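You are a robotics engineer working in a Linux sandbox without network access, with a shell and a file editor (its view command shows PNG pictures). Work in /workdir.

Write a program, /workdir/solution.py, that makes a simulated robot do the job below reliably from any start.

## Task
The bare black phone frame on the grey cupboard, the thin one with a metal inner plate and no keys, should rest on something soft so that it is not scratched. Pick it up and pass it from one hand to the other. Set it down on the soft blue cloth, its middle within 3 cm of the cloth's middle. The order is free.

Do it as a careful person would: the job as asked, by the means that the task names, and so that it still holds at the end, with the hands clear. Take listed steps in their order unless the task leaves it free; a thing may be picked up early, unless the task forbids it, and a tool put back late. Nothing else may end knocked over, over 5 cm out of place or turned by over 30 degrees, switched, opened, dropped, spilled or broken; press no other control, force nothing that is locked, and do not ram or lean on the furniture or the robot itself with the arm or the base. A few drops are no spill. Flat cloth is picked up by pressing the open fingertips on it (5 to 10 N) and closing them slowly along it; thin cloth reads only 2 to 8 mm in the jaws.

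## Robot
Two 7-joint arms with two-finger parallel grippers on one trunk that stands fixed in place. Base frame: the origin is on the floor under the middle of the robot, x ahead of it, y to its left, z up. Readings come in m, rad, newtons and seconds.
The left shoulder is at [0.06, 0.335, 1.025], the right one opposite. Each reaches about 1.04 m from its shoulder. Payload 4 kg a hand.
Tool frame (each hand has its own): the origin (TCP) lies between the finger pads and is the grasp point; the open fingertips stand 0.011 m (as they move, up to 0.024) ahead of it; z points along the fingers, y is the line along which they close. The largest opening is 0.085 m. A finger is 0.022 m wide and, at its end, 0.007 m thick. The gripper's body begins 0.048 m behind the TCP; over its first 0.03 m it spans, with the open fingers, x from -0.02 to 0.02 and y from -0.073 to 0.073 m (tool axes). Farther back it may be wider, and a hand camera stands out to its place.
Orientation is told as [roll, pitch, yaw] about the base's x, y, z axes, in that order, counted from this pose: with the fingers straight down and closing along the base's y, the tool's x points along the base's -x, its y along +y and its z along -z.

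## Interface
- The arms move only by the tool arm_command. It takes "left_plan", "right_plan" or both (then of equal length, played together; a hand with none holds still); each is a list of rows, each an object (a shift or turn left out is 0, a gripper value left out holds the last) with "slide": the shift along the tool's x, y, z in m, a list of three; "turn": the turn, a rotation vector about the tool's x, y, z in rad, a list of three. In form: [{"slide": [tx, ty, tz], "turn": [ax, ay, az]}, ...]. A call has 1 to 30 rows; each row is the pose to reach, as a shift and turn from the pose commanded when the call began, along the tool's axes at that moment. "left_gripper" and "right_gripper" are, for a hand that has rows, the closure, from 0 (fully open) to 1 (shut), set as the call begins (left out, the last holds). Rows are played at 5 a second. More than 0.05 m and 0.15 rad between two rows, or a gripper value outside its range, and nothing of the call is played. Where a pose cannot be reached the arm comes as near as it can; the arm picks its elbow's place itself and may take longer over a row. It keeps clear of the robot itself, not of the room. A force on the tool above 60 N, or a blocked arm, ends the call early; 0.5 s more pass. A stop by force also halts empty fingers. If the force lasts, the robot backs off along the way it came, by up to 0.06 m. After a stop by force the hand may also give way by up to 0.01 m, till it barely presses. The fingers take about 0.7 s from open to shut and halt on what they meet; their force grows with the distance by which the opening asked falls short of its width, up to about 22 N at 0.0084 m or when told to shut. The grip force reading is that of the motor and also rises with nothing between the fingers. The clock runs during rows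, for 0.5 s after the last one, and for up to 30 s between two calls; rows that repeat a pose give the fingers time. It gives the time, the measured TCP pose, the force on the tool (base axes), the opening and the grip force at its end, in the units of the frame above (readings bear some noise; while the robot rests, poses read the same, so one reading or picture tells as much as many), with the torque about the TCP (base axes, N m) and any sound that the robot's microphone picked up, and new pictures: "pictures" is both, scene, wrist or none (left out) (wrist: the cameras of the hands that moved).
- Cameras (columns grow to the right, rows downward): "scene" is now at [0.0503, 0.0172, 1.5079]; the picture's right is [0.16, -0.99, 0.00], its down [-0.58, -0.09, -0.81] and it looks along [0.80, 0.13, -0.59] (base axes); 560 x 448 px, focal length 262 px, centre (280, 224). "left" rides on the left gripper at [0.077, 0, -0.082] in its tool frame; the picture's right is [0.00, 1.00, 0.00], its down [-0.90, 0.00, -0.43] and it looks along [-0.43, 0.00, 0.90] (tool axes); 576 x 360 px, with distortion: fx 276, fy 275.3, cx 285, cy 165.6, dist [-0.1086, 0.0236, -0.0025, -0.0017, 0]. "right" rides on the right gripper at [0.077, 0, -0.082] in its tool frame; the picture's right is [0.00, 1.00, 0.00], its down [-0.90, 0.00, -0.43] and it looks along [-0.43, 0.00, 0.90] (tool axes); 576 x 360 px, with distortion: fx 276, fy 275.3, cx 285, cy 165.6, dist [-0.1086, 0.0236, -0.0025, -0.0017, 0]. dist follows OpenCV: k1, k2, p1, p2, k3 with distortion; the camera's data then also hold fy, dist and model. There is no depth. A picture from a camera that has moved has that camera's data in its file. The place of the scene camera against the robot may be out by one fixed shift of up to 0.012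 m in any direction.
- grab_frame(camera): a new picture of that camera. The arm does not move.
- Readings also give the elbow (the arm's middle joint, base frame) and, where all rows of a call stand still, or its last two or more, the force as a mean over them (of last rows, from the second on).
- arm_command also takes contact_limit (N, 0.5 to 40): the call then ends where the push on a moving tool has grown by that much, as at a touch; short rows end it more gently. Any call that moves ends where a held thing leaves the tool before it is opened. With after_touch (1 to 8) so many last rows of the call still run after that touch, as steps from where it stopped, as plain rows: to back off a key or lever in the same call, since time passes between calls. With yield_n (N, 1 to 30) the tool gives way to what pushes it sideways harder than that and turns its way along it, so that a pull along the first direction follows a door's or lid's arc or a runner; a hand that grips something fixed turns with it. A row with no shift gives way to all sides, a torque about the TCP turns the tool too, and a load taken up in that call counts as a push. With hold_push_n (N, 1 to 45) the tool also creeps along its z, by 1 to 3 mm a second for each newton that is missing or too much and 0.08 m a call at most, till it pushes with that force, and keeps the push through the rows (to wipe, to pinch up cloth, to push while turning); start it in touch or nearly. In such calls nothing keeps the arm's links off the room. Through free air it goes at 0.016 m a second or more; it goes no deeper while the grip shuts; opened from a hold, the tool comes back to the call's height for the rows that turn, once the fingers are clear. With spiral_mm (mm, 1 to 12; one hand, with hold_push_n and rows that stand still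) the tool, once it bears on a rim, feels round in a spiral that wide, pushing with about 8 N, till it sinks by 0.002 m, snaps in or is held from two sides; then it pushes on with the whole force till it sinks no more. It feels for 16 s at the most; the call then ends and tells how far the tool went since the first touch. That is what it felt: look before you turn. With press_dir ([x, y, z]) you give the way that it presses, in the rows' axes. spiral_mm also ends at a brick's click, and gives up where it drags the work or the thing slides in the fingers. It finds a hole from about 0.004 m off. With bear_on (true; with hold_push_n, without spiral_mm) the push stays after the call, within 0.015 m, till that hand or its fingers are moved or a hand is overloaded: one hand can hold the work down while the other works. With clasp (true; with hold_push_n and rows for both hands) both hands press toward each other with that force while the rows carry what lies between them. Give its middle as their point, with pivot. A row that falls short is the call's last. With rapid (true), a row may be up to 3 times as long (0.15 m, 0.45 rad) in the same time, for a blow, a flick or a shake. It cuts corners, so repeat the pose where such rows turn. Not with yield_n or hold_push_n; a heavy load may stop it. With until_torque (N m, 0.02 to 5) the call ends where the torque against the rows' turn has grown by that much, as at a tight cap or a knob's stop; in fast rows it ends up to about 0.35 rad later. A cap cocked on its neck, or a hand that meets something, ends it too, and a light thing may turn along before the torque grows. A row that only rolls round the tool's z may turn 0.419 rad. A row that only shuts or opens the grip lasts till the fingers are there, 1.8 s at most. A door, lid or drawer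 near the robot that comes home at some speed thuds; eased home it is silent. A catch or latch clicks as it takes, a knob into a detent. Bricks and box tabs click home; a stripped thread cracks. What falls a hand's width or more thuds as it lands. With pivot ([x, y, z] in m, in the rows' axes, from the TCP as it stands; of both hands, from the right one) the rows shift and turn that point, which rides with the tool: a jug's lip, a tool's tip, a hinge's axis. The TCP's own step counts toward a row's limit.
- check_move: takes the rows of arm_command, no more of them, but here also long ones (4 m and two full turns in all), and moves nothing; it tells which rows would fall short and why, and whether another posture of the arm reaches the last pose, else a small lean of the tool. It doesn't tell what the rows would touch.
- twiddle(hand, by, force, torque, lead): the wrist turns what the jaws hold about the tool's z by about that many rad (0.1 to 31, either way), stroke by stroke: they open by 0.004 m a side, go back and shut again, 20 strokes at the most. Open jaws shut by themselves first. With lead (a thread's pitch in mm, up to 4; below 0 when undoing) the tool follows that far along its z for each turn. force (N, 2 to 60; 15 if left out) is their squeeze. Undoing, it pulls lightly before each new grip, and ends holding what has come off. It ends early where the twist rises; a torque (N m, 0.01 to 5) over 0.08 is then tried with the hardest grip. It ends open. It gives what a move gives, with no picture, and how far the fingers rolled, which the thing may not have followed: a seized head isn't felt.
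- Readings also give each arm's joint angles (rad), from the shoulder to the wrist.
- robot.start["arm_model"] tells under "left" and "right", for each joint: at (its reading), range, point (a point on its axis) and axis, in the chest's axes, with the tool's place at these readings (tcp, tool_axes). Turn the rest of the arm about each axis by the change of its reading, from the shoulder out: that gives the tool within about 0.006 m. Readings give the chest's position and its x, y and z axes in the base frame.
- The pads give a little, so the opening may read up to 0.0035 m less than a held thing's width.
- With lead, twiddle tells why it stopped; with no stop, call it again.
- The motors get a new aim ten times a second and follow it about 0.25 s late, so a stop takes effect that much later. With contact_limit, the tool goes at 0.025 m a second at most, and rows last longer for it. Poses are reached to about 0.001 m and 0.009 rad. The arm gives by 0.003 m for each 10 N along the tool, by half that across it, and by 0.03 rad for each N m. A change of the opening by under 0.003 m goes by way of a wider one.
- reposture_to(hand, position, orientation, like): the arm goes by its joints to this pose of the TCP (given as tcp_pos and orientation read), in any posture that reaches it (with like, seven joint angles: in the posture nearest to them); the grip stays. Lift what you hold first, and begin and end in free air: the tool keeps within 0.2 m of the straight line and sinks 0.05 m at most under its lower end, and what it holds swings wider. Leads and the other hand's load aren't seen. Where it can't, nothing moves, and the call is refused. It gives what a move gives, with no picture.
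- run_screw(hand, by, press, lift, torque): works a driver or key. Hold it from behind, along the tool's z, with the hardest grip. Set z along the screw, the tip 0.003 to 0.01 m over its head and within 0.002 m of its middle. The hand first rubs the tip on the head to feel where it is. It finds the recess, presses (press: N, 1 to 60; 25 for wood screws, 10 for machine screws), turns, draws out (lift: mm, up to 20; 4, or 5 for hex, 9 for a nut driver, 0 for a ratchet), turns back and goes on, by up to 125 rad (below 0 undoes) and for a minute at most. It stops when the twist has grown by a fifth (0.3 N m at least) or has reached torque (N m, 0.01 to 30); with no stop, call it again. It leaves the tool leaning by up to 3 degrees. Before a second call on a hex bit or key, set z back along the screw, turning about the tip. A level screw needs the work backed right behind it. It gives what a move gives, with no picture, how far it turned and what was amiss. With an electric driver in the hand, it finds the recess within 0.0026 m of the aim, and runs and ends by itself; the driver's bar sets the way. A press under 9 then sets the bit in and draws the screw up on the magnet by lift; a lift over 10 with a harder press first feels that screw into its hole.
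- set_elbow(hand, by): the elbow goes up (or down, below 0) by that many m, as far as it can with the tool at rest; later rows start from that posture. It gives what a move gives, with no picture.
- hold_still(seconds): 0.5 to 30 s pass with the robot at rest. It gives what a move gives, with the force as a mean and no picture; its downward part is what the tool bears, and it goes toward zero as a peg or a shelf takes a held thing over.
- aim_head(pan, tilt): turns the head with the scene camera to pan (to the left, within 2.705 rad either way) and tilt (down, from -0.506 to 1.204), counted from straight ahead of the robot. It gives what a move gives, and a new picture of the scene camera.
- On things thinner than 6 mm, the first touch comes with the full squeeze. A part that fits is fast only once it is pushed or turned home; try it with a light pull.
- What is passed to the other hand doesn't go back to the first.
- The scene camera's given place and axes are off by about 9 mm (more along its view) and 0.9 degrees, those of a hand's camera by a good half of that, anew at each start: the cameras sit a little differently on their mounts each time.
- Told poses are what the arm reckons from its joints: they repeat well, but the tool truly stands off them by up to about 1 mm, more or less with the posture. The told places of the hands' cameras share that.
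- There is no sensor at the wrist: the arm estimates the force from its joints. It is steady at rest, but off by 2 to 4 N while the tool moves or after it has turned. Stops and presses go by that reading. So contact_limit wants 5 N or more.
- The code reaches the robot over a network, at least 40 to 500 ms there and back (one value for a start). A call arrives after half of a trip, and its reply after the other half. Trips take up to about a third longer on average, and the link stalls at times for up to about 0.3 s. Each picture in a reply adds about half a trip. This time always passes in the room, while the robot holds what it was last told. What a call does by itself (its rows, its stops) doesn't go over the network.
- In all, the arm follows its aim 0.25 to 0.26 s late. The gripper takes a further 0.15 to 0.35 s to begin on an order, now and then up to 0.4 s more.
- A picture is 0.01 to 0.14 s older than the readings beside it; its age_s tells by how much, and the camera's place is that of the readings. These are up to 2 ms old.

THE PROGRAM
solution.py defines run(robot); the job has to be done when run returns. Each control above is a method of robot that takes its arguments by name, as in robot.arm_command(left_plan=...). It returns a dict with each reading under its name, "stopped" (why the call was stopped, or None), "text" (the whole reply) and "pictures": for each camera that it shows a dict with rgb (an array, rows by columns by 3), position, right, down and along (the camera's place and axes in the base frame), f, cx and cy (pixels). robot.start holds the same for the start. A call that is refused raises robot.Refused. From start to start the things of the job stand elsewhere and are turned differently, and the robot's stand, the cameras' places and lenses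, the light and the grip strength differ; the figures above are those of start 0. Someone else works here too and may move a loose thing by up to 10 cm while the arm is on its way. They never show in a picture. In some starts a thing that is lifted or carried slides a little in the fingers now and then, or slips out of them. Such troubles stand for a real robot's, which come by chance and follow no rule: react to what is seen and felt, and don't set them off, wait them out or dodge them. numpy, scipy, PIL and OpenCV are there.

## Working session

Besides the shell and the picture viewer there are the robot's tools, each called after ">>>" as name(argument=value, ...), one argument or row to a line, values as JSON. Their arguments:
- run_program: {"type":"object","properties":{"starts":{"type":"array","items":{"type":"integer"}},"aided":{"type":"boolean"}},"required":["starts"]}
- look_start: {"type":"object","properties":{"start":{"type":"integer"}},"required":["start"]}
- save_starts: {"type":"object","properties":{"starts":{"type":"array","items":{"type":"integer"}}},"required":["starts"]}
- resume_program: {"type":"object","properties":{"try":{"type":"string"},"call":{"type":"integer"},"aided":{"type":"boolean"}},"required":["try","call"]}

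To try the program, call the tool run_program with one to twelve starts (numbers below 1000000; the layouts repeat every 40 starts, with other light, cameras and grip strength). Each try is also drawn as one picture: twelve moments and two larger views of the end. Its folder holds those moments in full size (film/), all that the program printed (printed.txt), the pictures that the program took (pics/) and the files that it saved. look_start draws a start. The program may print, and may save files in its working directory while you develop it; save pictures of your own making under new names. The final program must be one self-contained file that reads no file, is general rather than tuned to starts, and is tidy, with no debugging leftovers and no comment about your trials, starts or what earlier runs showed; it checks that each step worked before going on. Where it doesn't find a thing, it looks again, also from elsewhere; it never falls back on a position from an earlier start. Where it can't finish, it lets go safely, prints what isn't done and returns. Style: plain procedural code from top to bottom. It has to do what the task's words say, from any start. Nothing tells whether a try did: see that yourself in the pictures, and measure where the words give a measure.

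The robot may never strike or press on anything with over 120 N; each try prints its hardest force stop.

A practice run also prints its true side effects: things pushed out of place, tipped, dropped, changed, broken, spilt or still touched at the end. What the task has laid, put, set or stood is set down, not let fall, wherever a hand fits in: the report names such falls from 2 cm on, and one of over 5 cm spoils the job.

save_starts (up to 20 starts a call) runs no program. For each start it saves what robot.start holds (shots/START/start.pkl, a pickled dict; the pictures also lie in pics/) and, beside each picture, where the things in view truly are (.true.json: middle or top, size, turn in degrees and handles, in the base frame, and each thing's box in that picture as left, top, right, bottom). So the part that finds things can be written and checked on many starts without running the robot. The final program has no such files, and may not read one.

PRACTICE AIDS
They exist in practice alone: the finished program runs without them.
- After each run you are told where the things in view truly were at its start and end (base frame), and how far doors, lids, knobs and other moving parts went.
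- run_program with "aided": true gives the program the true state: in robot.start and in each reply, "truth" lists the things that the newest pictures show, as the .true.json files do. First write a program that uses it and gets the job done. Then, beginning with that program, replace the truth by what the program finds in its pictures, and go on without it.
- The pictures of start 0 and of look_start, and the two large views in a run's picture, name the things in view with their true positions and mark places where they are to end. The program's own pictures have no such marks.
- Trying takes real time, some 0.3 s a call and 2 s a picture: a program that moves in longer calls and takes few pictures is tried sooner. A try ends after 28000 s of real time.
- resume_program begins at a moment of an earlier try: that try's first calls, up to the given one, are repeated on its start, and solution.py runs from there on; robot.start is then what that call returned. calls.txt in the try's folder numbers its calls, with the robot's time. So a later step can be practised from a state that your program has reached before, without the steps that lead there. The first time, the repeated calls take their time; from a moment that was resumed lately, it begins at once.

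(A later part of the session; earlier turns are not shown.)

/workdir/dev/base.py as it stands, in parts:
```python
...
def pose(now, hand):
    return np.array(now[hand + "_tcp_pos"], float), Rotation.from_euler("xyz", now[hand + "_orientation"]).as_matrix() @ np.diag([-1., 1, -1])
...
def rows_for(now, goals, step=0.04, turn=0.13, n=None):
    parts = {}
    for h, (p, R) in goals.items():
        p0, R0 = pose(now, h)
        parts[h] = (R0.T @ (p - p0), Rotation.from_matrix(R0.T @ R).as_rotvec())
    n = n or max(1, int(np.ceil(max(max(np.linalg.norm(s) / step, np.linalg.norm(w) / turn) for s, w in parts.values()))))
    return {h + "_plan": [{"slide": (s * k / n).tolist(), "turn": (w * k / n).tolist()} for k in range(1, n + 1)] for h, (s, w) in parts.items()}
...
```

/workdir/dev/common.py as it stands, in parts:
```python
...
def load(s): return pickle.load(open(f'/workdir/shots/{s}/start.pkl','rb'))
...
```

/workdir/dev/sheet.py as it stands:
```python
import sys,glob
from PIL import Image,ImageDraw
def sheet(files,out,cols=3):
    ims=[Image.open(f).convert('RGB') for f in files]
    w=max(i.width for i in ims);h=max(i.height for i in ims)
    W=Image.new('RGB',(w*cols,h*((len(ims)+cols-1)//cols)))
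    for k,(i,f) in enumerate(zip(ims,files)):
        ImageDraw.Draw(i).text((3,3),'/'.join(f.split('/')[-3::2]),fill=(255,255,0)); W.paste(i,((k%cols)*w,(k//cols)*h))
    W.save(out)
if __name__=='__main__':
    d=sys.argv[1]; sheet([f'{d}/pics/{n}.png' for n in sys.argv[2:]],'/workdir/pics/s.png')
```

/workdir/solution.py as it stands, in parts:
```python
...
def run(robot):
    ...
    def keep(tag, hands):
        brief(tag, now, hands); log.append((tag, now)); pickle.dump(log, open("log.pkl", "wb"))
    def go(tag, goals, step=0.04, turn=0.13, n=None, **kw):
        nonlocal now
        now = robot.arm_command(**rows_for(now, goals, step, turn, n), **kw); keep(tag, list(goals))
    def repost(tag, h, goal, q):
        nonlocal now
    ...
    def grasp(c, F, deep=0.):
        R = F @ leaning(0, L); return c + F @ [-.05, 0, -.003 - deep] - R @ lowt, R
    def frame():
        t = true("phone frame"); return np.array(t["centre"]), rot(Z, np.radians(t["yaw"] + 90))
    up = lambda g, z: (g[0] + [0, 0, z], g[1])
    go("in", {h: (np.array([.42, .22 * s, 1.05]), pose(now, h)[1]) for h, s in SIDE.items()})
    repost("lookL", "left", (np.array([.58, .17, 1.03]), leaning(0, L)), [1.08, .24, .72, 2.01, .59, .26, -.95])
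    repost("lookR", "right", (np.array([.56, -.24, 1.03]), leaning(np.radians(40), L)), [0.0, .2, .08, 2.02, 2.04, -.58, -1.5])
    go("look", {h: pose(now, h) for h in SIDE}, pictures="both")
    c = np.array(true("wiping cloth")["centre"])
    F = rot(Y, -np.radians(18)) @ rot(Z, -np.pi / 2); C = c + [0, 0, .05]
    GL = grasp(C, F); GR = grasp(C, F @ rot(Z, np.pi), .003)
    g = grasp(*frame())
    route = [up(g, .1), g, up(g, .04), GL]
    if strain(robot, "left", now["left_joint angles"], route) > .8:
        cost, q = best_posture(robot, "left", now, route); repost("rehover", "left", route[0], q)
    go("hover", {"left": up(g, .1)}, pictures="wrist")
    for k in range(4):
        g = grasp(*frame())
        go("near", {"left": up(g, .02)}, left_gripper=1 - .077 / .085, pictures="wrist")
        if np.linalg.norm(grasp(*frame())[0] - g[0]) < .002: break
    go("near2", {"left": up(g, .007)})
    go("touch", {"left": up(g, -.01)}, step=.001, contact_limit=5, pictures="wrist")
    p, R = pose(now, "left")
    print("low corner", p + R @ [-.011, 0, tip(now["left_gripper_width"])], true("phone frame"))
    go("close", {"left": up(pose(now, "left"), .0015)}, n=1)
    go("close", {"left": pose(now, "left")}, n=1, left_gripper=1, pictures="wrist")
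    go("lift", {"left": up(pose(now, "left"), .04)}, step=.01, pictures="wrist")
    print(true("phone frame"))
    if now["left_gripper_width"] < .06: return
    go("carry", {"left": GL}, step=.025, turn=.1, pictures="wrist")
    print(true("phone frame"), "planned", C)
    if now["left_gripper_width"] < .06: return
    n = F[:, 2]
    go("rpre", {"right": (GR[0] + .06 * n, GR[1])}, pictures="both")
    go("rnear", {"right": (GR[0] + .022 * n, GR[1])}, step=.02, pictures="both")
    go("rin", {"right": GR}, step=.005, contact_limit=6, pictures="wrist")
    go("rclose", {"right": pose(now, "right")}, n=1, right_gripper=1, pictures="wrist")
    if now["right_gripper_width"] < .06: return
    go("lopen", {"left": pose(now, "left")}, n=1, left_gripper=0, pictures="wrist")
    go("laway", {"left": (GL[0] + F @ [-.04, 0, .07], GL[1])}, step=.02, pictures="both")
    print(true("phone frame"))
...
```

```bash
cd /workdir/dev && head -14 ../runs/005_start0/printed.txt | cut -c1-230; ls ../runs/005_start0/pics | grep png | tr '\n' ' '; cat ../runs/005_start0/calls.txt; python3 sheet.py ../runs/005_start0 $(cd ../runs/005_start0/pics; ls *.png | sed 's/.png//' | tail -9); python3 -c "
import pickle
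for t,r in pickle.load(open('../runs/005_start0/log.pkl','rb'))[-1:]: print(r['text'])"
```

```text
in | t 1.2 stop None
    l [0.4199, 0.2202, 1.0505] [-0.002, 0.0, -0.002] F [-0.4, 1.3, -1.2] w 0.0851 0.0 q [-0.16, 0.21, -0.55, 1.64, 0.11, 1.32, 2.73] el [0.14, 0.35, 1.44]
    r [0.4199, -0.2203, 1.0501] [0.0, -0.006, -0.002] F [-1.2, -0.4, 0.1] w 0.0851 0.1 q [-0.55, 0.36, -1.16, 1.63, 0.34, 1.36, 2.48] el [0.18, -0.41, 1.42]
like [ 1.08  0.24  0.72  2.01  0.59  0.26 -0.95]
lookL | t 12.8 stop None
    l [0.5801, 0.17, 1.0296] [0.0, 0.782, 3.14] F [1.2, 1.0, 3.3] w 0.0851 0.1 q [1.07, 0.24, 0.72, 2.01, 0.56, 0.26, -0.92] el [0.12, 0.24, 1.43]
like [ 0.    0.2   0.08  2.02  2.04 -0.58 -1.5 ]
lookR | t 25.1 stop None
    r [0.5599, -0.2396, 1.0303] [0.002, 0.786, -2.442] F [-8.4, -1.9, -1.9] w 0.0851 0.0 q [-0.07, 0.2, 0.1, 2.01, 2.05, -0.67, -1.47] el [0.14, -0.34, 1.44]
look | t 26.0 stop None
    l [0.58, 0.17, 1.0296] [0.0, 0.782, 3.14] F [0.5, 1.4, 4.5] w 0.0851 0.0 q [1.07, 0.24, 0.72, 2.01, 0.56, 0.26, -0.92] el [0.12, 0.24, 1.43]
    r [0.56, -0.2397, 1.0303] [0.002, 0.786, -2.442] F [-8.6, -1.7, -1.5] w 0.0851 0.0 q [-0.07, 0.2, 0.1, 2.01, 2.05, -0.67, -1.47] el [0.14, -0.34, 1.44]
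hover | t 28.2 stop None
    l [0.7183, 0.1235, 0.9205] [-0.007, 0.787, 3.138] F [0.5, 2.1, 5.5] w 0.0851 0.0 q [0.74, 0.7, 0.47, 1.68, 0.4, 0.11, -0.86] el [0.26, 0.15, 1.35]
000_left.png 000_right.png 000_scene.png 006_left.png 006_right.png 006_scene.png 007_left.png 008_left.png 009_left.png 010_left.png 013_left.png 016_left.png 017_left.png 1 1.2 s arm_command
2 12.8 s reposture_to
3 25.1 s reposture_to
4 26.0 s arm_command
5 28.2 s arm_command
6 29.7 s arm_command
7 31.0 s arm_command
8 32.3 s arm_command
9 33.4 s arm_command
10 37.4 s arm_command
11 38.5 s arm_command
12 40.4 s arm_command
13 43.0 s arm_command
clock: 43.0
left_tcp_pos: [0.7254, 0.0459, 0.8585]
left_orientation: [0.009, 0.789, -3.136]
left_force: [-2.2, 0.2, -1.5]
left_ft_torque: [-0.04, -0.41, 0.03]
left_gripper_width: 0.0
left_gripper_force: 17.1
left_joint angles: [0.885, 0.892, 0.555, 1.567, 0.262, 0.096, -0.918]
left_elbow: [0.2741, 0.0791, 1.2861]
right_tcp_pos: [0.5602, -0.2399, 1.0302]
right_orientation: [0.002, 0.786, -2.442]
right_force: [-7.6, -1.4, -1.3]
right_ft_torque: [0.42, -0.89, -0.19]
right_gripper_width: 0.0851
right_gripper_force: 0.0
right_joint angles: [-0.072, 0.199, 0.096, 2.012, 2.047, -0.667, -1.473]
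right_elbow: [0.143, -0.3411, 1.4368]
left joints allow a turn about the tool's z of: [4.887, -3.491]
chest position: [-0.0, -0.0002, 1.0246]
chest axes: [[1.0, 0.0, 0.0], [0.0, 1.0, 0.0], [0.0, 0.0, 1.0]]
head pan, tilt: [0.161, 0.625]
stopped in row 5 (left hand): the held thing left the tool; the commanded pose is now the measured one
```

View /workdir/pics/s.png

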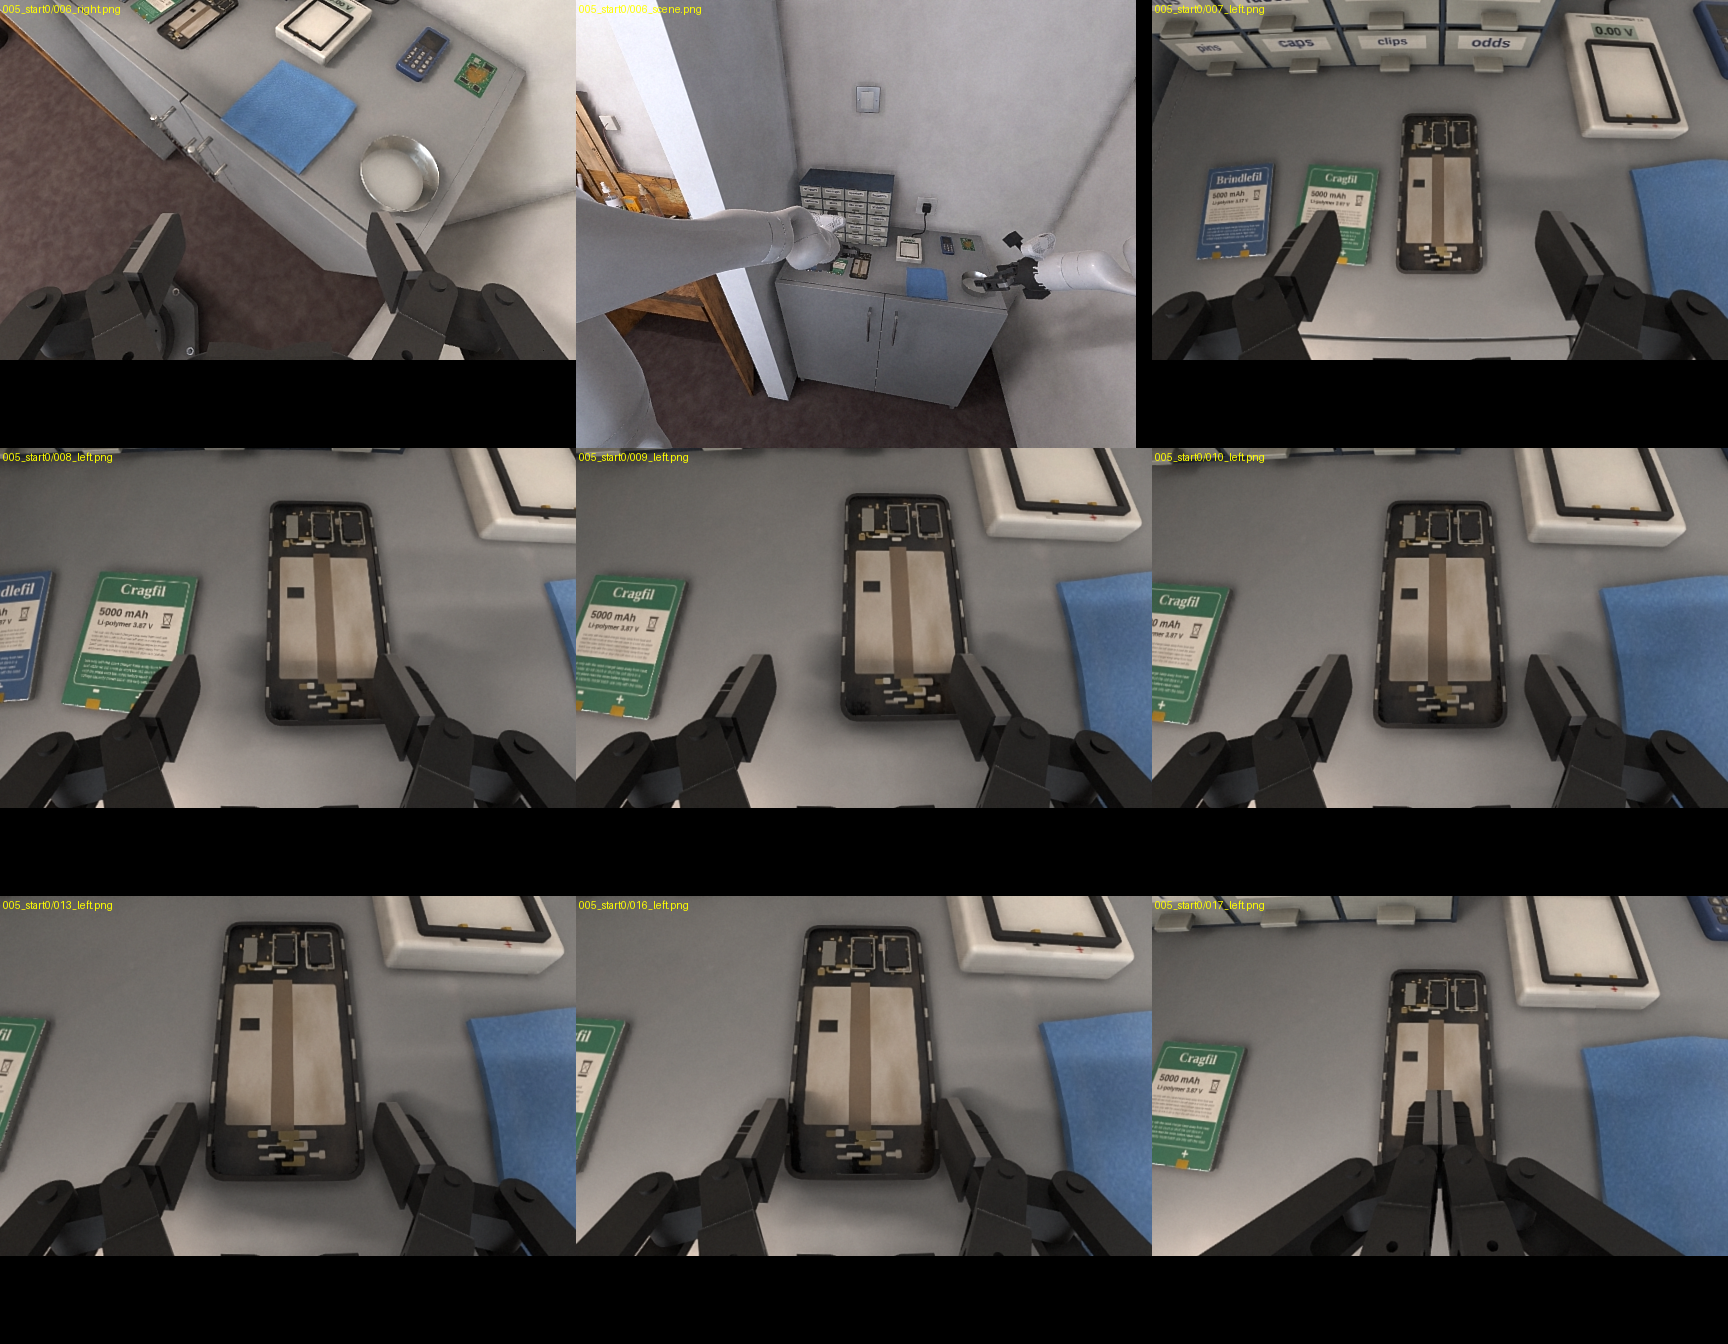

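```bash
cd /workdir/dev && cp ../solution.py proto2.py && cat base.py plan.py > ../solution.py; cat >> ../solution.py <<'E'
def run(robot):
    now = robot.start
    for k in range(12):
        p, R = pose(now, "left")
        now = robot.arm_command(**rows_for(now, {"left": (p + [0, 0, .004], R)}, n=2), pictures="wrist")
        print(now["left_tcp_pos"], now["left_gripper_width"], now["left_gripper_force"], now["left_force"], now["stopped"], [(t["centre"], t["tilt"], t["foot_top_z"]) for t in now["truth"] if t["name"] == "phone frame"])
        if now["left_gripper_width"] < .05: break
E
```

```text
(no output)
```

>>> resume_program(
  try="runs/005_start0",
  call=12,
  aided=true,
)

```text
start 0: the program ran to its end; ended at 48 s after 5 calls; force stops 0; side effects: none; picture: runs/006_start0/film.png
truly, at the start (base frame, m): phone frame middle [0.772, 0.123, 0.803], turned -90.0 degrees; wiping cloth middle [0.724, -0.123, 0.803], its own corners [[0.65, -0.054, 0.805], [0.656, -0.191, 0.803], [0.793, -0.19, 0.803], [0.787, -0.052, 0.803]], 100% lying open; steel dish middle [0.73, -0.29, 0.818], turned -90.0 degrees; flat battery middle [0.75, 0.21, 0.802], turned -94.0 degrees; new battery middle [0.75, 0.3, 0.802], turned -84.0 degrees
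truly, at the end (base frame, m): phone frame middle [0.778, 0.046, 0.803], turned -90.0 degrees; wiping cloth middle [0.724, -0.123, 0.803], its own corners [[0.65, -0.054, 0.805], [0.656, -0.191, 0.803], [0.793, -0.19, 0.803], [0.787, -0.052, 0.803]], 100% lying open; flat battery middle [0.75, 0.21, 0.802], turned -94.0 degrees; battery charger middle [0.89, -0.06, 0.813], turned -90.0 degrees; odds drawer middle [0.969, 0.076, 0.818], slid to -0.0 (shut 0.0, open 0.113); picks drawer middle [0.969, 0.076, 0.87], slid to 0.0 (shut 0.0, open 0.113); sockets drawer middle [0.969, 0.076, 0.922], slid to -0.0 (shut 0.0, open 0.113); clips drawer middle [0.969, 0.165, 0.818], slid to 0.0 (shut 0.0, open 0.113); lenses drawer middle [0.969, 0.165, 0.87], slid to -0.0 (shut 0.0, open 0.113); shields drawer middle [0.969, 0.076, 0.974], slid to -0.0 (shut 0.0, open 0.113); steel dish middle [0.73, -0.29, 0.818], turned -90.0 degrees; antennas drawer middle [0.969, 0.165, 0.922], slid to -0.0 (shut 0.0, open 0.113); flex strips drawer middle [0.969, 0.165, 0.974], slid to 0.0 (shut 0.0, open 0.113); buzzers drawer middle [0.969, 0.076, 1.026], slid to 0.0 (shut 0.0, open 0.113); caps drawer middle [0.969, 0.254, 0.818], slid to 0.0 (shut 0.0, open 0.113); fuses drawer middle [0.969, 0.254, 0.87], slid to 0.0 (shut 0.0, open 0.113)
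truly, parts that move: speakers drawer slides from 0 (shut) to 113 (open) mm: -0 at the start, -0 to -0 on the way, -0 at the end; flex strips drawer slides from 0 (shut) to 113 (open) mm: 0 at the start, 0 to 0 on the way, 0 at the end; sim trays drawer slides from 0 (shut) to 113 (open) mm: 0 at the start, 0 to 0 on the way, 0 at the end; buzzers drawer slides from 0 (shut) to 113 (open) mm: 0 at the start, 0 to 0 on the way, 0 at the end; ports drawer slides from 0 (shut) to 113 (open) mm: 0 at the start, 0 to 0 on the way, 0 at the end; antennas drawer slides from 0 (shut) to 113 (open) mm: -0 at the start, -0 to -0 on the way, -0 at the end; shields drawer slides from 0 (shut) to 113 (open) mm: -0 at the start, -0 to -0 on the way, -0 at the end; mics drawer slides from 0 (shut) to 113 (open) mm: 0 at the start, 0 to 0 on the way, 0 at the end
[0.7249, 0.0463, 0.8214] 0.0681 21.4 [-0.8, 1.0, -1.0] None [([0.78, 0.046, 0.805], 0, [0.802, 0.808])]
[0.7252, 0.0461, 0.8264] 0.0681 21.5 [-2.8, 1.3, -2.0] None [([0.78, 0.046, 0.81], 0, [0.807, 0.813])]
[0.7251, 0.0466, 0.8302] 0.0681 21.2 [-2.3, 2.0, -1.8] None [([0.78, 0.046, 0.814], 0, [0.811, 0.817])]
[0.7251, 0.0464, 0.8337] 0.0681 21.6 [-1.3, 0.2, -2.2] None [([0.78, 0.046, 0.817], 0, [0.814, 0.82])]
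[0.7255, 0.046, 0.8376] 0.0 15.6 [-2.8, 0.7, -1.7] stopped in row 2 (left hand): the held thing left the tool; the commanded pose is now the measured one [([0.778, 0.046, 0.803], 0, [0.8, 0.806])]
```

```bash
cd /workdir/dev && python3 - <<'E'
s=open('proto2.py').read()
i=s.index('    g = grasp(*frame())\n    route'); j=s.index('    n = F[:, 2]')
body=s[i:j]
body=body.replace('''    if now["left_gripper_width"] < .06: return
    go("carry"''','''    if now["left_gripper_width"] < .06: continue
    go("carry"''').replace('''    if now["left_gripper_width"] < .06: return\n''','''    if now["left_gripper_width"] > .06: break\n''')
body=body.replace('go("hover", {"left": up(g, .1)}, pictures="wrist")','go("hover", {"left": up(g, .1)}, left_gripper=0, pictures="wrist")').replace('range(4)','range(6)')
body='    for attempt in range(3):\n'+''.join('    '+l+'\n' for l in body.splitlines())+'    else: return\n'
s=s[:i]+body+s[j:]
s=s.replace('''        now = robot.arm_command(**rows_for(now, goals, step, turn, n), **kw); keep(tag, list(goals))''','''        now = robot.arm_command(**rows_for(now, goals, step, turn, n), **kw); keep(tag, list(goals))
        if now["stopped"] and "blocked" in now["stopped"]: raise SystemExit''')
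open('proto2.py','w').write(s); open('../solution.py','w').write(s)
E
```

```text
(no output)
```

>>> run_program(
  starts=[0,1,2],
  aided=true,
)

```text
start 0: the program ran to its end; ended at 89 s after 32 calls; force stops 0; side effects: none; picture: runs/007_start0/film.png
truly, at the start (base frame, m): phone frame middle [0.772, 0.123, 0.803], turned -90.0 degrees; wiping cloth middle [0.724, -0.123, 0.803], its own corners [[0.65, -0.054, 0.805], [0.656, -0.191, 0.803], [0.793, -0.19, 0.803], [0.787, -0.052, 0.803]], 100% lying open; steel dish middle [0.73, -0.29, 0.818], turned -90.0 degrees; flat battery middle [0.75, 0.21, 0.802], turned -94.0 degrees; new battery middle [0.75, 0.3, 0.802], turned -84.0 degrees
truly, at the end (base frame, m): phone frame middle [0.724, -0.123, 0.808], turned 90.0 degrees; wiping cloth middle [0.723, -0.122, 0.803], its own corners [[0.65, -0.053, 0.805], [0.656, -0.191, 0.803], [0.793, -0.19, 0.803], [0.787, -0.052, 0.803]], 100% lying open; steel dish middle [0.73, -0.29, 0.818], turned -90.0 degrees; battery charger middle [0.89, -0.06, 0.813], turned -90.0 degrees; flat battery middle [0.75, 0.21, 0.802], turned -94.0 degrees; new battery middle [0.75, 0.3, 0.802], turned -84.0 degrees; blue keypad phone middle [0.95, -0.22, 0.806], turned -90.0 degrees; opening pick middle [0.965, 0.063, 0.861], turned 170.0 degrees; battery charger cord middle [1.011, -0.104, 0.83]; sockets drawer middle [0.969, 0.076, 0.922], slid to -0.0 (shut 0.0, open 0.113); shields drawer middle [0.969, 0.076, 0.974], slid to -0.0 (shut 0.0, open 0.113); picks drawer middle [0.969, 0.076, 0.87], slid to 0.0 (shut 0.0, open 0.113); battery charger plug middle [1.043, -0.12, 0.93], turned -90.0 degrees; buzzers drawer middle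 [0.969, 0.076, 1.026], slid to 0.0 (shut 0.0, open 0.113); odds drawer middle [0.969, 0.076, 0.818], slid to -0.0 (shut 0.0, open 0.113); green circuit board middle [0.98, -0.31, 0.801], turned -90.0 degrees
truly, parts that move: speakers drawer slides from 0 (shut) to 113 (open) mm: -0 at the start, -0 to -0 on the way, -0 at the end; flex strips drawer slides from 0 (shut) to 113 (open) mm: 0 at the start, 0 to 0 on the way, 0 at the end; sim trays drawer slides from 0 (shut) to 113 (open) mm: 0 at the start, 0 to 0 on the way, 0 at the end; buzzers drawer slides from 0 (shut) to 113 (open) mm: 0 at the start, 0 to 0 on the way, 0 at the end; ports drawer slides from 0 (shut) to 113 (open) mm: 0 at the start, 0 to 0 on the way, 0 at the end; antennas drawer slides from 0 (shut) to 113 (open) mm: -0 at the start, -0 to -0 on the way, -0 at the end; shields drawer slides from 0 (shut) to 113 (open) mm: -0 at the start, -0 to -0 on the way, -0 at the end; mics drawer slides from 0 (shut) to 113 (open) mm: 0 at the start, 0 to 0 on the way, 0 at the end
2, -0.04, 1.28, 2.16, -1.02, -0.75] el [0.39, -0.38, 1.28]
rin | t 66.0 stop None
    r [0.7204, -0.178, 0.8661] [0.431, 0.731, -1.274] F [-0.8, -0.6, 2.2] w 0.0851 0.1 q [-0.13, 0.96, -0.03, 1.26, 2.16, -1.0, -0.74] el [0.4, -0.38, 1.27]
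rclose | t 68.2 stop None
    r [0.72, -0.1782, 0.866] [0.423, 0.731, -1.279] F [-0.4, -1.7, 0.2] w 0.0681 21.5 q [-0.13, 0.96, -0.03, 1.25, 2.16, -1.01, -0.74] el [0.4, -0.38, 1.27]
lopen | t 69.7 stop None
    l [0.7188, -0.0691, 0.8686] [-0.433, 0.742, 1.267] F [-0.5, 1.0, -1.9] w 0.0851 0.1 q [0.39, 1.01, 0.2, 1.15, 1.89, -0.87, -0.94] el [0.39, 0.2, 1.25]
laway | t 71.5 stop None
    l [0.6969, -0.0288, 0.9362] [-0.428, 0.735, 1.272] F [0.5, 1.5, -2.4] w 0.0849 0.1 q [0.36, 0.85, 0.24, 1.26, 1.95, -0.95, -0.98] el [0.36, 0.22, 1.3]
{'name': 'phone frame', 'centre': [0.724, -0.124, 0.853], 'size': [0.068, 0.14, 0.006], 'yaw': 179.0, 'tilt': 18, 'foot_top_z': [0.84, 0.867]}
laway2 | t 74.9 stop None
    l [0.5605, 0.2187, 1.0297] [0.002, 0.785, 2.445] F [-0.1, 0.1, -1.6] w 0.0849 0.1 q [0.28, 0.2, 0.44, 2.03, 1.97, -0.7, -1.46] el [0.15, 0.31, 1.44]
over | t 79.1 stop None
    r [0.6697, -0.1231, 0.8633] [-0.004, 0.786, 3.14] F [-2.0, -0.4, -2.3] w 0.0681 21.2 q [0.86, 0.76, 0.56, 1.88, -0.1, -0.12, -0.46] el [0.26, -0.11, 1.33]
over2 | t 80.9 stop None
    r [0.6699, -0.1231, 0.8321] [-0.004, 0.785, -3.14] F [-2.9, -0.1, -1.3] w 0.0681 21.7 q [0.83, 0.82, 0.53, 1.89, -0.11, -0.19, -0.47] el [0.27, -0.1, 1.31]
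down | t 85.2 stop stopped in row 17 (right hand): the force on the tool changed by as much as was asked; the commanded pose now lies on the row's line, as far along as the tool got
    r [0.6699, -0.122, 0.8226] [0.002, 0.794, 3.14] F [0.6, 0.8, 0.4] w 0.0681 22.1 q [0.85, 0.85, 0.55, 1.9, -0.13, -0.22, -0.48] el [0.28, -0.09, 1.3]
low corner [ 0.67443492 -0.12204157  0.80271813] {'name': 'phone frame', 'centre': [0.725, -0.123, 0.809], 'size': [0.068, 0.14, 0.006], 'yaw': 90.0, 'tilt': 1, 'foot_top_z': [0.804, 0.813]}
ropen | t 86.9 stop None
    r [0.6701, -0.1231, 0.8216] [0.005, 0.785, -3.142] F [-2.3, 1.7, -2.7] w 0.078 0.1 q [0.84, 0.85, 0.54, 1.89, -0.13, -0.2, -0.48] el [0.28, -0.1, 1.3]
up | t 89.0 stop None
    r [0.6491, -0.1218, 0.9233] [-0.002, 0.796, 3.14] F [-0.8, -1.1, -2.7] w 0.078 0.1 q [0.97, 0.63, 0.68, 1.91, -0.12, -0.01, -0.43] el [0.21, -0.13, 1.36]
{'name': 'phone frame', 'centre': [0.724, -0.123, 0.808], 'size': [0.068, 0.14, 0.006], 'yaw': 90.0, 'tilt': 0, 'foot_top_z': [0.805, 0.811]}

start 1: the program ran to its end; ended at 76 s after 27 calls; force stops 0; side effects: none; picture: runs/007_start1/film.png
truly, at the start (base frame, m): phone frame middle [0.83, 0.182, 0.803], turned -90.0 degrees; wiping cloth middle [0.774, -0.123, 0.803], its own corners [[0.7, -0.054, 0.805], [0.706, -0.191, 0.803], [0.843, -0.19, 0.803], [0.837, -0.052, 0.803]], 100% lying open; flat battery middle [0.829, 0.26, 0.802], turned -94.0 degrees; new battery middle [0.829, 0.35, 0.802], turned -84.0 degrees; steel dish middle [0.78, -0.29, 0.818], turned -90.0 degrees
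truly, at the end (base frame, m): phone frame middle [0.774, -0.124, 0.808], turned 90.0 degrees; wiping cloth middle [0.773, -0.123, 0.803], its own corners [[0.7, -0.054, 0.805], [0.705, -0.192, 0.803], [0.842, -0.19, 0.803], [0.837, -0.052, 0.803]], 100% lying open; steel dish middle [0.78, -0.29, 0.818], turned -90.0 degrees; battery charger middle [0.94, -0.06, 0.813], turned -90.0 degrees; blue keypad phone middle [1.0, -0.22, 0.806], turned -90.0 degrees; flat battery middle [0.829, 0.26, 0.802], turned -94.0 degrees; opening pick middle [1.015, 0.063, 0.861], turned 170.0 degrees; battery charger cord middle [1.061, -0.104, 0.83]; sockets drawer middle [1.019, 0.076, 0.922], slid to -0.0 (shut 0.0, open 0.113); new battery middle [0.829, 0.35, 0.802], turned -84.0 degrees; shields drawer middle [1.019, 0.076, 0.974], slid to -0.0 (shut 0.0, open 0.113); picks drawer middle [1.019, 0.076, 0.87], slid to 0.0 (shut 0.0, open 0.113); battery charger plug middle [1.093, -0.12, 0.93], turned -90.0 degrees; buzzers drawer middle [1.019, 0.076, 1.026], slid to 0.0 (shut 0.0, open 0.113); odds drawer middle [1.019, 0.076, 0.818], slid to -0.0 (shut 0.0, open 0.113); green circuit board middle [1.03, -0.31, 0.801], turned -90.0 degrees
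truly, parts that move: speakers drawer slides from 0 (shut) to 113 (open) mm: -0 at the start, -0 to -0 on the way, -0 at the end; flex strips drawer slides from 0 (shut) to 113 (open) mm: 0 at the start, 0 to 0 on the way, 0 at the end; sim trays drawer slides from 0 (shut) to 113 (open) mm: 0 at the start, 0 to 0 on the way, 0 at the end; buzzers drawer slides from 0 (shut) to 113 (open) mm: 0 at the start, 0 to 0 on the way, 0 at the end; antennas drawer slides from 0 (shut) to 113 (open) mm: -0 at the start, -0 to -0 on the way, -0 at the end; lenses drawer slides from 0 (shut) to 113 (open) mm: -0 at the start, -0 to -0 on the way, -0 at the end; mics drawer slides from 0 (shut) to 113 (open) mm: 0 at the start, 0 to 0 on the way, 0 at the end; fuses drawer slides from 0 (shut) to 113 (open) mm: 0 at the start, 0 to 0 on the way, 0 at the end
1 0.1 q [-0.1, 1.03, 0.01, 1.03, 2.18, -1.12, -0.87] el [0.42, -0.37, 1.24]
rin | t 54.0 stop None
    r [0.7698, -0.1772, 0.8656] [0.43, 0.737, -1.273] F [-1.7, 0.4, -0.1] w 0.0851 0.0 q [-0.11, 1.07, -0.01, 1.0, 2.21, -1.1, -0.87] el [0.43, -0.38, 1.22]
rclose | t 55.7 stop None
    r [0.77, -0.1772, 0.8661] [0.433, 0.738, -1.271] F [-0.9, 0.4, 2.2] w 0.068 34.3 q [-0.11, 1.08, -0.02, 1.0, 2.2, -1.1, -0.87] el [0.43, -0.38, 1.22]
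lopen | t 57.8 stop None
    l [0.7689, -0.0689, 0.8687] [-0.433, 0.738, 1.271] F [-0.9, 1.0, -0.7] w 0.0851 0.0 q [0.28, 1.12, 0.02, 0.87, 2.17, -0.88, -1.17] el [0.43, 0.23, 1.21]
laway | t 59.5 stop None
    l [0.7472, -0.0288, 0.9362] [-0.433, 0.738, 1.271] F [-0.8, 1.1, 0.0] w 0.0851 0.0 q [0.23, 0.96, 0.02, 1.01, 2.19, -0.93, -1.16] el [0.4, 0.26, 1.27]
{'name': 'phone frame', 'centre': [0.775, -0.124, 0.852], 'size': [0.068, 0.14, 0.006], 'yaw': 180.0, 'tilt': 18, 'foot_top_z': [0.838, 0.866]}
laway2 | t 62.8 stop None
    l [0.5607, 0.2185, 1.0316] [-0.004, 0.784, 2.442] F [0.2, 0.4, 0.4] w 0.0851 0.1 q [0.04, 0.19, 0.15, 2.02, 2.04, -0.64, -1.52] el [0.14, 0.33, 1.44]
over | t 66.9 stop None
    r [0.7191, -0.1228, 0.8632] [0.0, 0.785, -3.14] F [0.8, -1.0, 1.5] w 0.068 34.8 q [0.76, 0.81, 0.52, 1.72, 0.19, -0.04, -0.72] el [0.29, -0.12, 1.31]
over2 | t 68.5 stop None
    r [0.7203, -0.1231, 0.8323] [-0.004, 0.785, 3.138] F [0.6, -0.3, 2.4] w 0.068 34.6 q [0.77, 0.88, 0.53, 1.73, 0.17, -0.1, -0.73] el [0.3, -0.11, 1.29]
down | t 72.4 stop stopped in row 16 (right hand): the force on the tool changed by as much as was asked; the commanded pose now lies on the row's line, as far along as the tool got
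    r [0.7202, -0.1233, 0.8236] [-0.002, 0.793, 3.138] F [2.1, -1.5, 0.6] w 0.068 34.3 q [0.78, 0.9, 0.54, 1.74, 0.15, -0.13, -0.73] el [0.3, -0.1, 1.28]
low corner [ 0.72471519 -0.12328188  0.8037136 ] {'name': 'phone frame', 'centre': [0.775, -0.124, 0.808], 'size': [0.068, 0.14, 0.006], 'yaw': 90.0, 'tilt': 0, 'foot_top_z': [0.805, 0.812]}
ropen | t 73.7 stop None
    r [0.7191, -0.1236, 0.8224] [0.0, 0.784, 3.14] F [1.9, -0.4, -1.8] w 0.0789 0.0 q [0.77, 0.9, 0.53, 1.73, 0.16, -0.12, -0.73] el [0.3, -0.1, 1.28]
up | t 75.7 stop None
    r [0.7001, -0.1226, 0.9245] [0.0, 0.793, 3.14] F [1.6, -0.2, -0.9] w 0.0789 0.1 q [0.81, 0.67, 0.55, 1.75, 0.19, 0.07, -0.68] el [0.25, -0.14, 1.35]
{'name': 'phone frame', 'centre': [0.774, -0.124, 0.808], 'size': [0.068, 0.14, 0.006], 'yaw': 90.0, 'tilt': 0, 'foot_top_z': [0.805, 0.811]}

start 2: the program ran to its end; ended at 77 s after 24 calls; force stops 0; side effects: none; picture: runs/007_start2/film.png
truly, at the start (base frame, m): phone frame middle [0.81, 0.157, 0.803], turned -90.0 degrees; wiping cloth middle [0.724, -0.123, 0.803], its own corners [[0.65, -0.054, 0.805], [0.656, -0.191, 0.803], [0.793, -0.19, 0.803], [0.787, -0.052, 0.803]], 100% lying open; steel dish middle [0.73, -0.29, 0.818], turned -90.0 degrees; flat battery middle [0.718, 0.26, 0.802], turned -94.0 degrees; new battery middle [0.718, 0.35, 0.802], turned -84.0 degrees; battery charger middle [0.89, -0.06, 0.813], turned -90.0 degrees
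truly, at the end (base frame, m): phone frame middle [0.725, -0.123, 0.808], turned 90.0 degrees; wiping cloth middle [0.723, -0.122, 0.803], its own corners [[0.65, -0.053, 0.805], [0.656, -0.191, 0.803], [0.793, -0.19, 0.803], [0.787, -0.052, 0.803]], 100% lying open; steel dish middle [0.73, -0.29, 0.818], turned -90.0 degrees; battery charger middle [0.89, -0.06, 0.813], turned -90.0 degrees; flat battery middle [0.718, 0.26, 0.802], turned -94.0 degrees; new battery middle [0.718, 0.35, 0.802], turned -84.0 degrees; blue keypad phone middle [0.95, -0.22, 0.806], turned -90.0 degrees; opening pick middle [0.965, 0.063, 0.861], turned 170.0 degrees; battery charger cord middle [1.011, -0.104, 0.83]; sockets drawer middle [0.969, 0.076, 0.922], slid to -0.0 (shut 0.0, open 0.113); shields drawer middle [0.969, 0.076, 0.974], slid to -0.0 (shut 0.0, open 0.113); picks drawer middle [0.969, 0.076, 0.87], slid to 0.0 (shut 0.0, open 0.113); battery charger plug middle [1.043, -0.12, 0.93], turned -90.0 degrees; buzzers drawer middle [0.969, 0.076, 1.026], slid to 0.0 (shut 0.0, open 0.113); odds drawer middle [0.969, 0.076, 0.818], slid to -0.0 (shut 0.0, open 0.113); green circuit board middle [0.98, -0.31, 0.801], turned -90.0 degrees
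truly, parts that move: speakers drawer slides from 0 (shut) to 113 (open) mm: -0 at the start, -0 to -0 on the way, -0 at the end; flex strips drawer slides from 0 (shut) to 113 (open) mm: 0 at the start, 0 to 0 on the way, 0 at the end; sim trays drawer slides from 0 (shut) to 113 (open) mm: 0 at the start, 0 to 0 on the way, 0 at the end; buzzers drawer slides from 0 (shut) to 113 (open) mm: 0 at the start, 0 to 0 on the way, 0 at the end; ports drawer slides from 0 (shut) to 113 (open) mm: 0 at the start, 0 to 0 on the way, 0 at the end; antennas drawer slides from 0 (shut) to 113 (open) mm: -0 at the start, -0 to -0 on the way, -0 at the end; shields drawer slides from 0 (shut) to 113 (open) mm: -0 at the start, -0 to -0 on the way, -0 at the end; mics drawer slides from 0 (shut) to 113 (open) mm: 0 at the start, 0 to 0 on the way, 0 at the end
 0.92, -0.02, 1.28, 2.15, -1.03, -0.74] el [0.39, -0.38, 1.28]
rin | t 50.4 stop None
    r [0.7198, -0.1771, 0.865] [0.424, 0.737, -1.276] F [0.7, -1.6, 0.8] w 0.0851 0.0 q [-0.12, 0.97, -0.02, 1.25, 2.15, -1.02, -0.74] el [0.4, -0.38, 1.26]
rclose | t 52.4 stop None
    r [0.72, -0.1769, 0.8661] [0.426, 0.735, -1.274] F [1.0, -1.1, 1.0] w 0.068 24.0 q [-0.12, 0.96, -0.02, 1.25, 2.15, -1.02, -0.74] el [0.4, -0.38, 1.26]
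lopen | t 53.9 stop None
    l [0.7194, -0.0683, 0.8689] [-0.428, 0.736, 1.274] F [-0.9, -2.0, -2.1] w 0.0848 0.0 q [0.28, 1.01, -0.04, 1.14, 2.11, -0.76, -1.03] el [0.4, 0.24, 1.25]
laway | t 55.7 stop None
    l [0.6968, -0.028, 0.9354] [-0.428, 0.736, 1.274] F [0.7, -2.4, -3.7] w 0.0848 0.0 q [0.23, 0.85, -0.01, 1.25, 2.13, -0.83, -1.04] el [0.37, 0.26, 1.3]
{'name': 'phone frame', 'centre': [0.725, -0.123, 0.852], 'size': [0.068, 0.14, 0.006], 'yaw': -180.0, 'tilt': 18, 'foot_top_z': [0.838, 0.865]}
laway2 | t 58.5 stop None
    l [0.5604, 0.2206, 1.0292] [0.01, 0.791, 2.456] F [1.4, -1.8, -0.2] w 0.0848 0.1 q [0.01, 0.2, 0.13, 2.02, 2.01, -0.64, -1.49] el [0.14, 0.33, 1.44]
over | t 62.7 stop None
    r [0.6695, -0.1231, 0.863] [-0.004, 0.782, 3.138] F [2.0, -0.2, -1.1] w 0.068 24.3 q [0.86, 0.76, 0.56, 1.88, -0.1, -0.11, -0.46] el [0.26, -0.11, 1.33]
over2 | t 64.5 stop None
    r [0.6694, -0.1236, 0.8328] [-0.002, 0.791, 3.14] F [1.8, 0.0, 0.9] w 0.068 24.8 q [0.84, 0.82, 0.54, 1.9, -0.12, -0.2, -0.48] el [0.27, -0.1, 1.31]
down | t 68.4 stop stopped in row 15 (right hand): the force on the tool changed by as much as was asked; the commanded pose now lies on the row's line, as far along as the tool got
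    r [0.67, -0.1229, 0.8228] [-0.002, 0.789, 3.14] F [-1.1, -0.6, 1.2] w 0.068 24.3 q [0.84, 0.84, 0.53, 1.89, -0.12, -0.21, -0.48] el [0.28, -0.1, 1.3]
low corner [ 0.67443557 -0.12287272  0.8028957 ] {'name': 'phone frame', 'centre': [0.725, -0.123, 0.809], 'size': [0.068, 0.14, 0.006], 'yaw': 90.0, 'tilt': 1, 'foot_top_z': [0.805, 0.813]}
ropen | t 74.3 stop None
    r [0.6696, -0.1231, 0.8221] [-0.002, 0.789, 3.14] F [-1.6, -0.4, -0.7] w 0.0779 0.2 q [0.84, 0.85, 0.53, 1.9, -0.12, -0.22, -0.48] el [0.28, -0.1, 1.3]
up | t 76.4 stop None
    r [0.6502, -0.1223, 0.9231] [-0.002, 0.789, 3.14] F [-1.6, 0.0, -1.9] w 0.0779 0.0 q [0.96, 0.62, 0.66, 1.9, -0.11, 0.01, -0.42] el [0.21, -0.13, 1.36]
{'name': 'phone frame', 'centre': [0.725, -0.123, 0.808], 'size': [0.068, 0.14, 0.006], 'yaw': 90.0, 'tilt': 0, 'foot_top_z': [0.805, 0.811]}
```

```bash
cd /workdir/dev && for s in 0 1 2; do grep -E "^[a-zA-Z0-9]+ \||^\{|low corner" ../runs/007_start$s/printed.txt | cut -c1-190 | grep -E "^\{|low|left the|rehover"; echo; done; ls ../runs/007_start1/pics/*.png | xargs -n1 basename | tr '\n' ' '; python3 sheet.py ../runs/007_start1 $(cd ../runs/007_start1/pics; ls *.png | sed 's/.png//' | grep -v scene | tail -15)
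```

```text
low corner [0.71979016 0.12262732 0.79914556] {'name': 'phone frame', 'centre': [0.772, 0.123, 0.803], 'size': [0.068, 0.14, 0.006], 'yaw': -90.0, 'tilt': 0, 'foot_top_z': [0.8, 0.806]}
{'name': 'phone frame', 'centre': [0.772, 0.124, 0.842], 'size': [0.068, 0.14, 0.006], 'yaw': -90.0, 'tilt': 0, 'foot_top_z': [0.838, 0.845]}
carry | t 42.0 stop stopped in row 9 (left hand): the held thing left the tool; the commanded pose is now the measured one
{'name': 'phone frame', 'centre': [0.761, 0.072, 0.803], 'size': [0.068, 0.14, 0.006], 'yaw': -100.0, 'tilt': 0, 'foot_top_z': [0.8, 0.806]} planned [ 0.724 -0.123  0.853]
low corner [0.71016845 0.08044018 0.79915902] {'name': 'phone frame', 'centre': [0.761, 0.072, 0.803], 'size': [0.068, 0.14, 0.006], 'yaw': -100.0, 'tilt': 0, 'foot_top_z': [0.8, 0.806]}
{'name': 'phone frame', 'centre': [0.762, 0.072, 0.842], 'size': [0.068, 0.14, 0.006], 'yaw': -100.0, 'tilt': 0, 'foot_top_z': [0.839, 0.845]}
{'name': 'phone frame', 'centre': [0.724, -0.124, 0.853], 'size': [0.068, 0.14, 0.006], 'yaw': 179.0, 'tilt': 18, 'foot_top_z': [0.84, 0.867]} planned [ 0.724 -0.123  0.853]
{'name': 'phone frame', 'centre': [0.724, -0.124, 0.853], 'size': [0.068, 0.14, 0.006], 'yaw': 179.0, 'tilt': 18, 'foot_top_z': [0.84, 0.867]}
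low corner [ 0.67443492 -0.12204157  0.80271813] {'name': 'phone frame', 'centre': [0.725, -0.123, 0.809], 'size': [0.068, 0.14, 0.006], 'yaw': 90.0, 'tilt': 1, 'foot_top_z': [0.804, 0.813]}
{'name': 'phone frame', 'centre': [0.724, -0.123, 0.808], 'size': [0.068, 0.14, 0.006], 'yaw': 90.0, 'tilt': 0, 'foot_top_z': [0.805, 0.811]}

rehover | t 29.2 stop None
low corner [0.78526263 0.08279656 0.79981313] {'name': 'phone frame', 'centre': [0.837, 0.083, 0.803], 'size': [0.068, 0.14, 0.006], 'yaw': -90.0, 'tilt': 0, 'foot_top_z': [0.8, 0.806]}
{'name': 'phone frame', 'centre': [0.838, 0.083, 0.842], 'size': [0.068, 0.14, 0.006], 'yaw': -90.0, 'tilt': 0, 'foot_top_z': [0.839, 0.845]}
{'name': 'phone frame', 'centre': [0.775, -0.124, 0.853], 'size': [0.068, 0.14, 0.006], 'yaw': 180.0, 'tilt': 18, 'foot_top_z': [0.839, 0.867]} planned [ 0.774 -0.123  0.853]
{'name': 'phone frame', 'centre': [0.775, -0.124, 0.852], 'size': [0.068, 0.14, 0.006], 'yaw': 180.0, 'tilt': 18, 'foot_top_z': [0.838, 0.866]}
low corner [ 0.72471519 -0.12328188  0.8037136 ] {'name': 'phone frame', 'centre': [0.775, -0.124, 0.808], 'size': [0.068, 0.14, 0.006], 'yaw': 90.0, 'tilt': 0, 'foot_top_z': [0.805, 0.812]}
{'name': 'phone frame', 'centre': [0.774, -0.124, 0.808], 'size': [0.068, 0.14, 0.006], 'yaw': 90.0, 'tilt': 0, 'foot_top_z': [0.805, 0.811]}

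low corner [0.75771598 0.15667261 0.79961972] {'name': 'phone frame', 'centre': [0.81, 0.157, 0.803], 'size': [0.068, 0.14, 0.006], 'yaw': -90.0, 'tilt': 0, 'foot_top_z': [0.8, 0.806]}
{'name': 'phone frame', 'centre': [0.81, 0.157, 0.842], 'size': [0.068, 0.14, 0.006], 'yaw': -90.0, 'tilt': 0, 'foot_top_z': [0.839, 0.845]}
{'name': 'phone frame', 'centre': [0.725, -0.124, 0.852], 'size': [0.068, 0.14, 0.006], 'yaw': -180.0, 'tilt': 18, 'foot_top_z': [0.839, 0.866]} planned [ 0.724 -0.123  0.853]
{'name': 'phone frame', 'centre': [0.725, -0.123, 0.852], 'size': [0.068, 0.14, 0.006], 'yaw': -180.0, 'tilt': 18, 'foot_top_z': [0.838, 0.865]}
low corner [ 0.67443557 -0.12287272  0.8028957 ] {'name': 'phone frame', 'centre': [0.725, -0.123, 0.809], 'size': [0.068, 0.14, 0.006], 'yaw': 90.0, 'tilt': 1, 'foot_top_z': [0.805, 0.813]}
{'name': 'phone frame', 'centre': [0.725, -0.123, 0.808], 'size': [0.068, 0.14, 0.006], 'yaw': 90.0, 'tilt': 0, 'foot_top_z': [0.805, 0.811]}

000_left.png 000_right.png 000_scene.png 006_left.png 006_right.png 006_scene.png 008_left.png 009_left.png 011_left.png 012_left.png 014_left.png 017_left.png 018_left.png 019_left.png 021_right.png 021_scene.png 022_right.png 022_scene.png 023_right.png 024_right.png 025_left.png 027_left.png 027_scene.png 028_left.png 029_right.png 029_scene.png 030_right.png 031_right.png 033_right.png 034_right.png 034_scene.png 
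```

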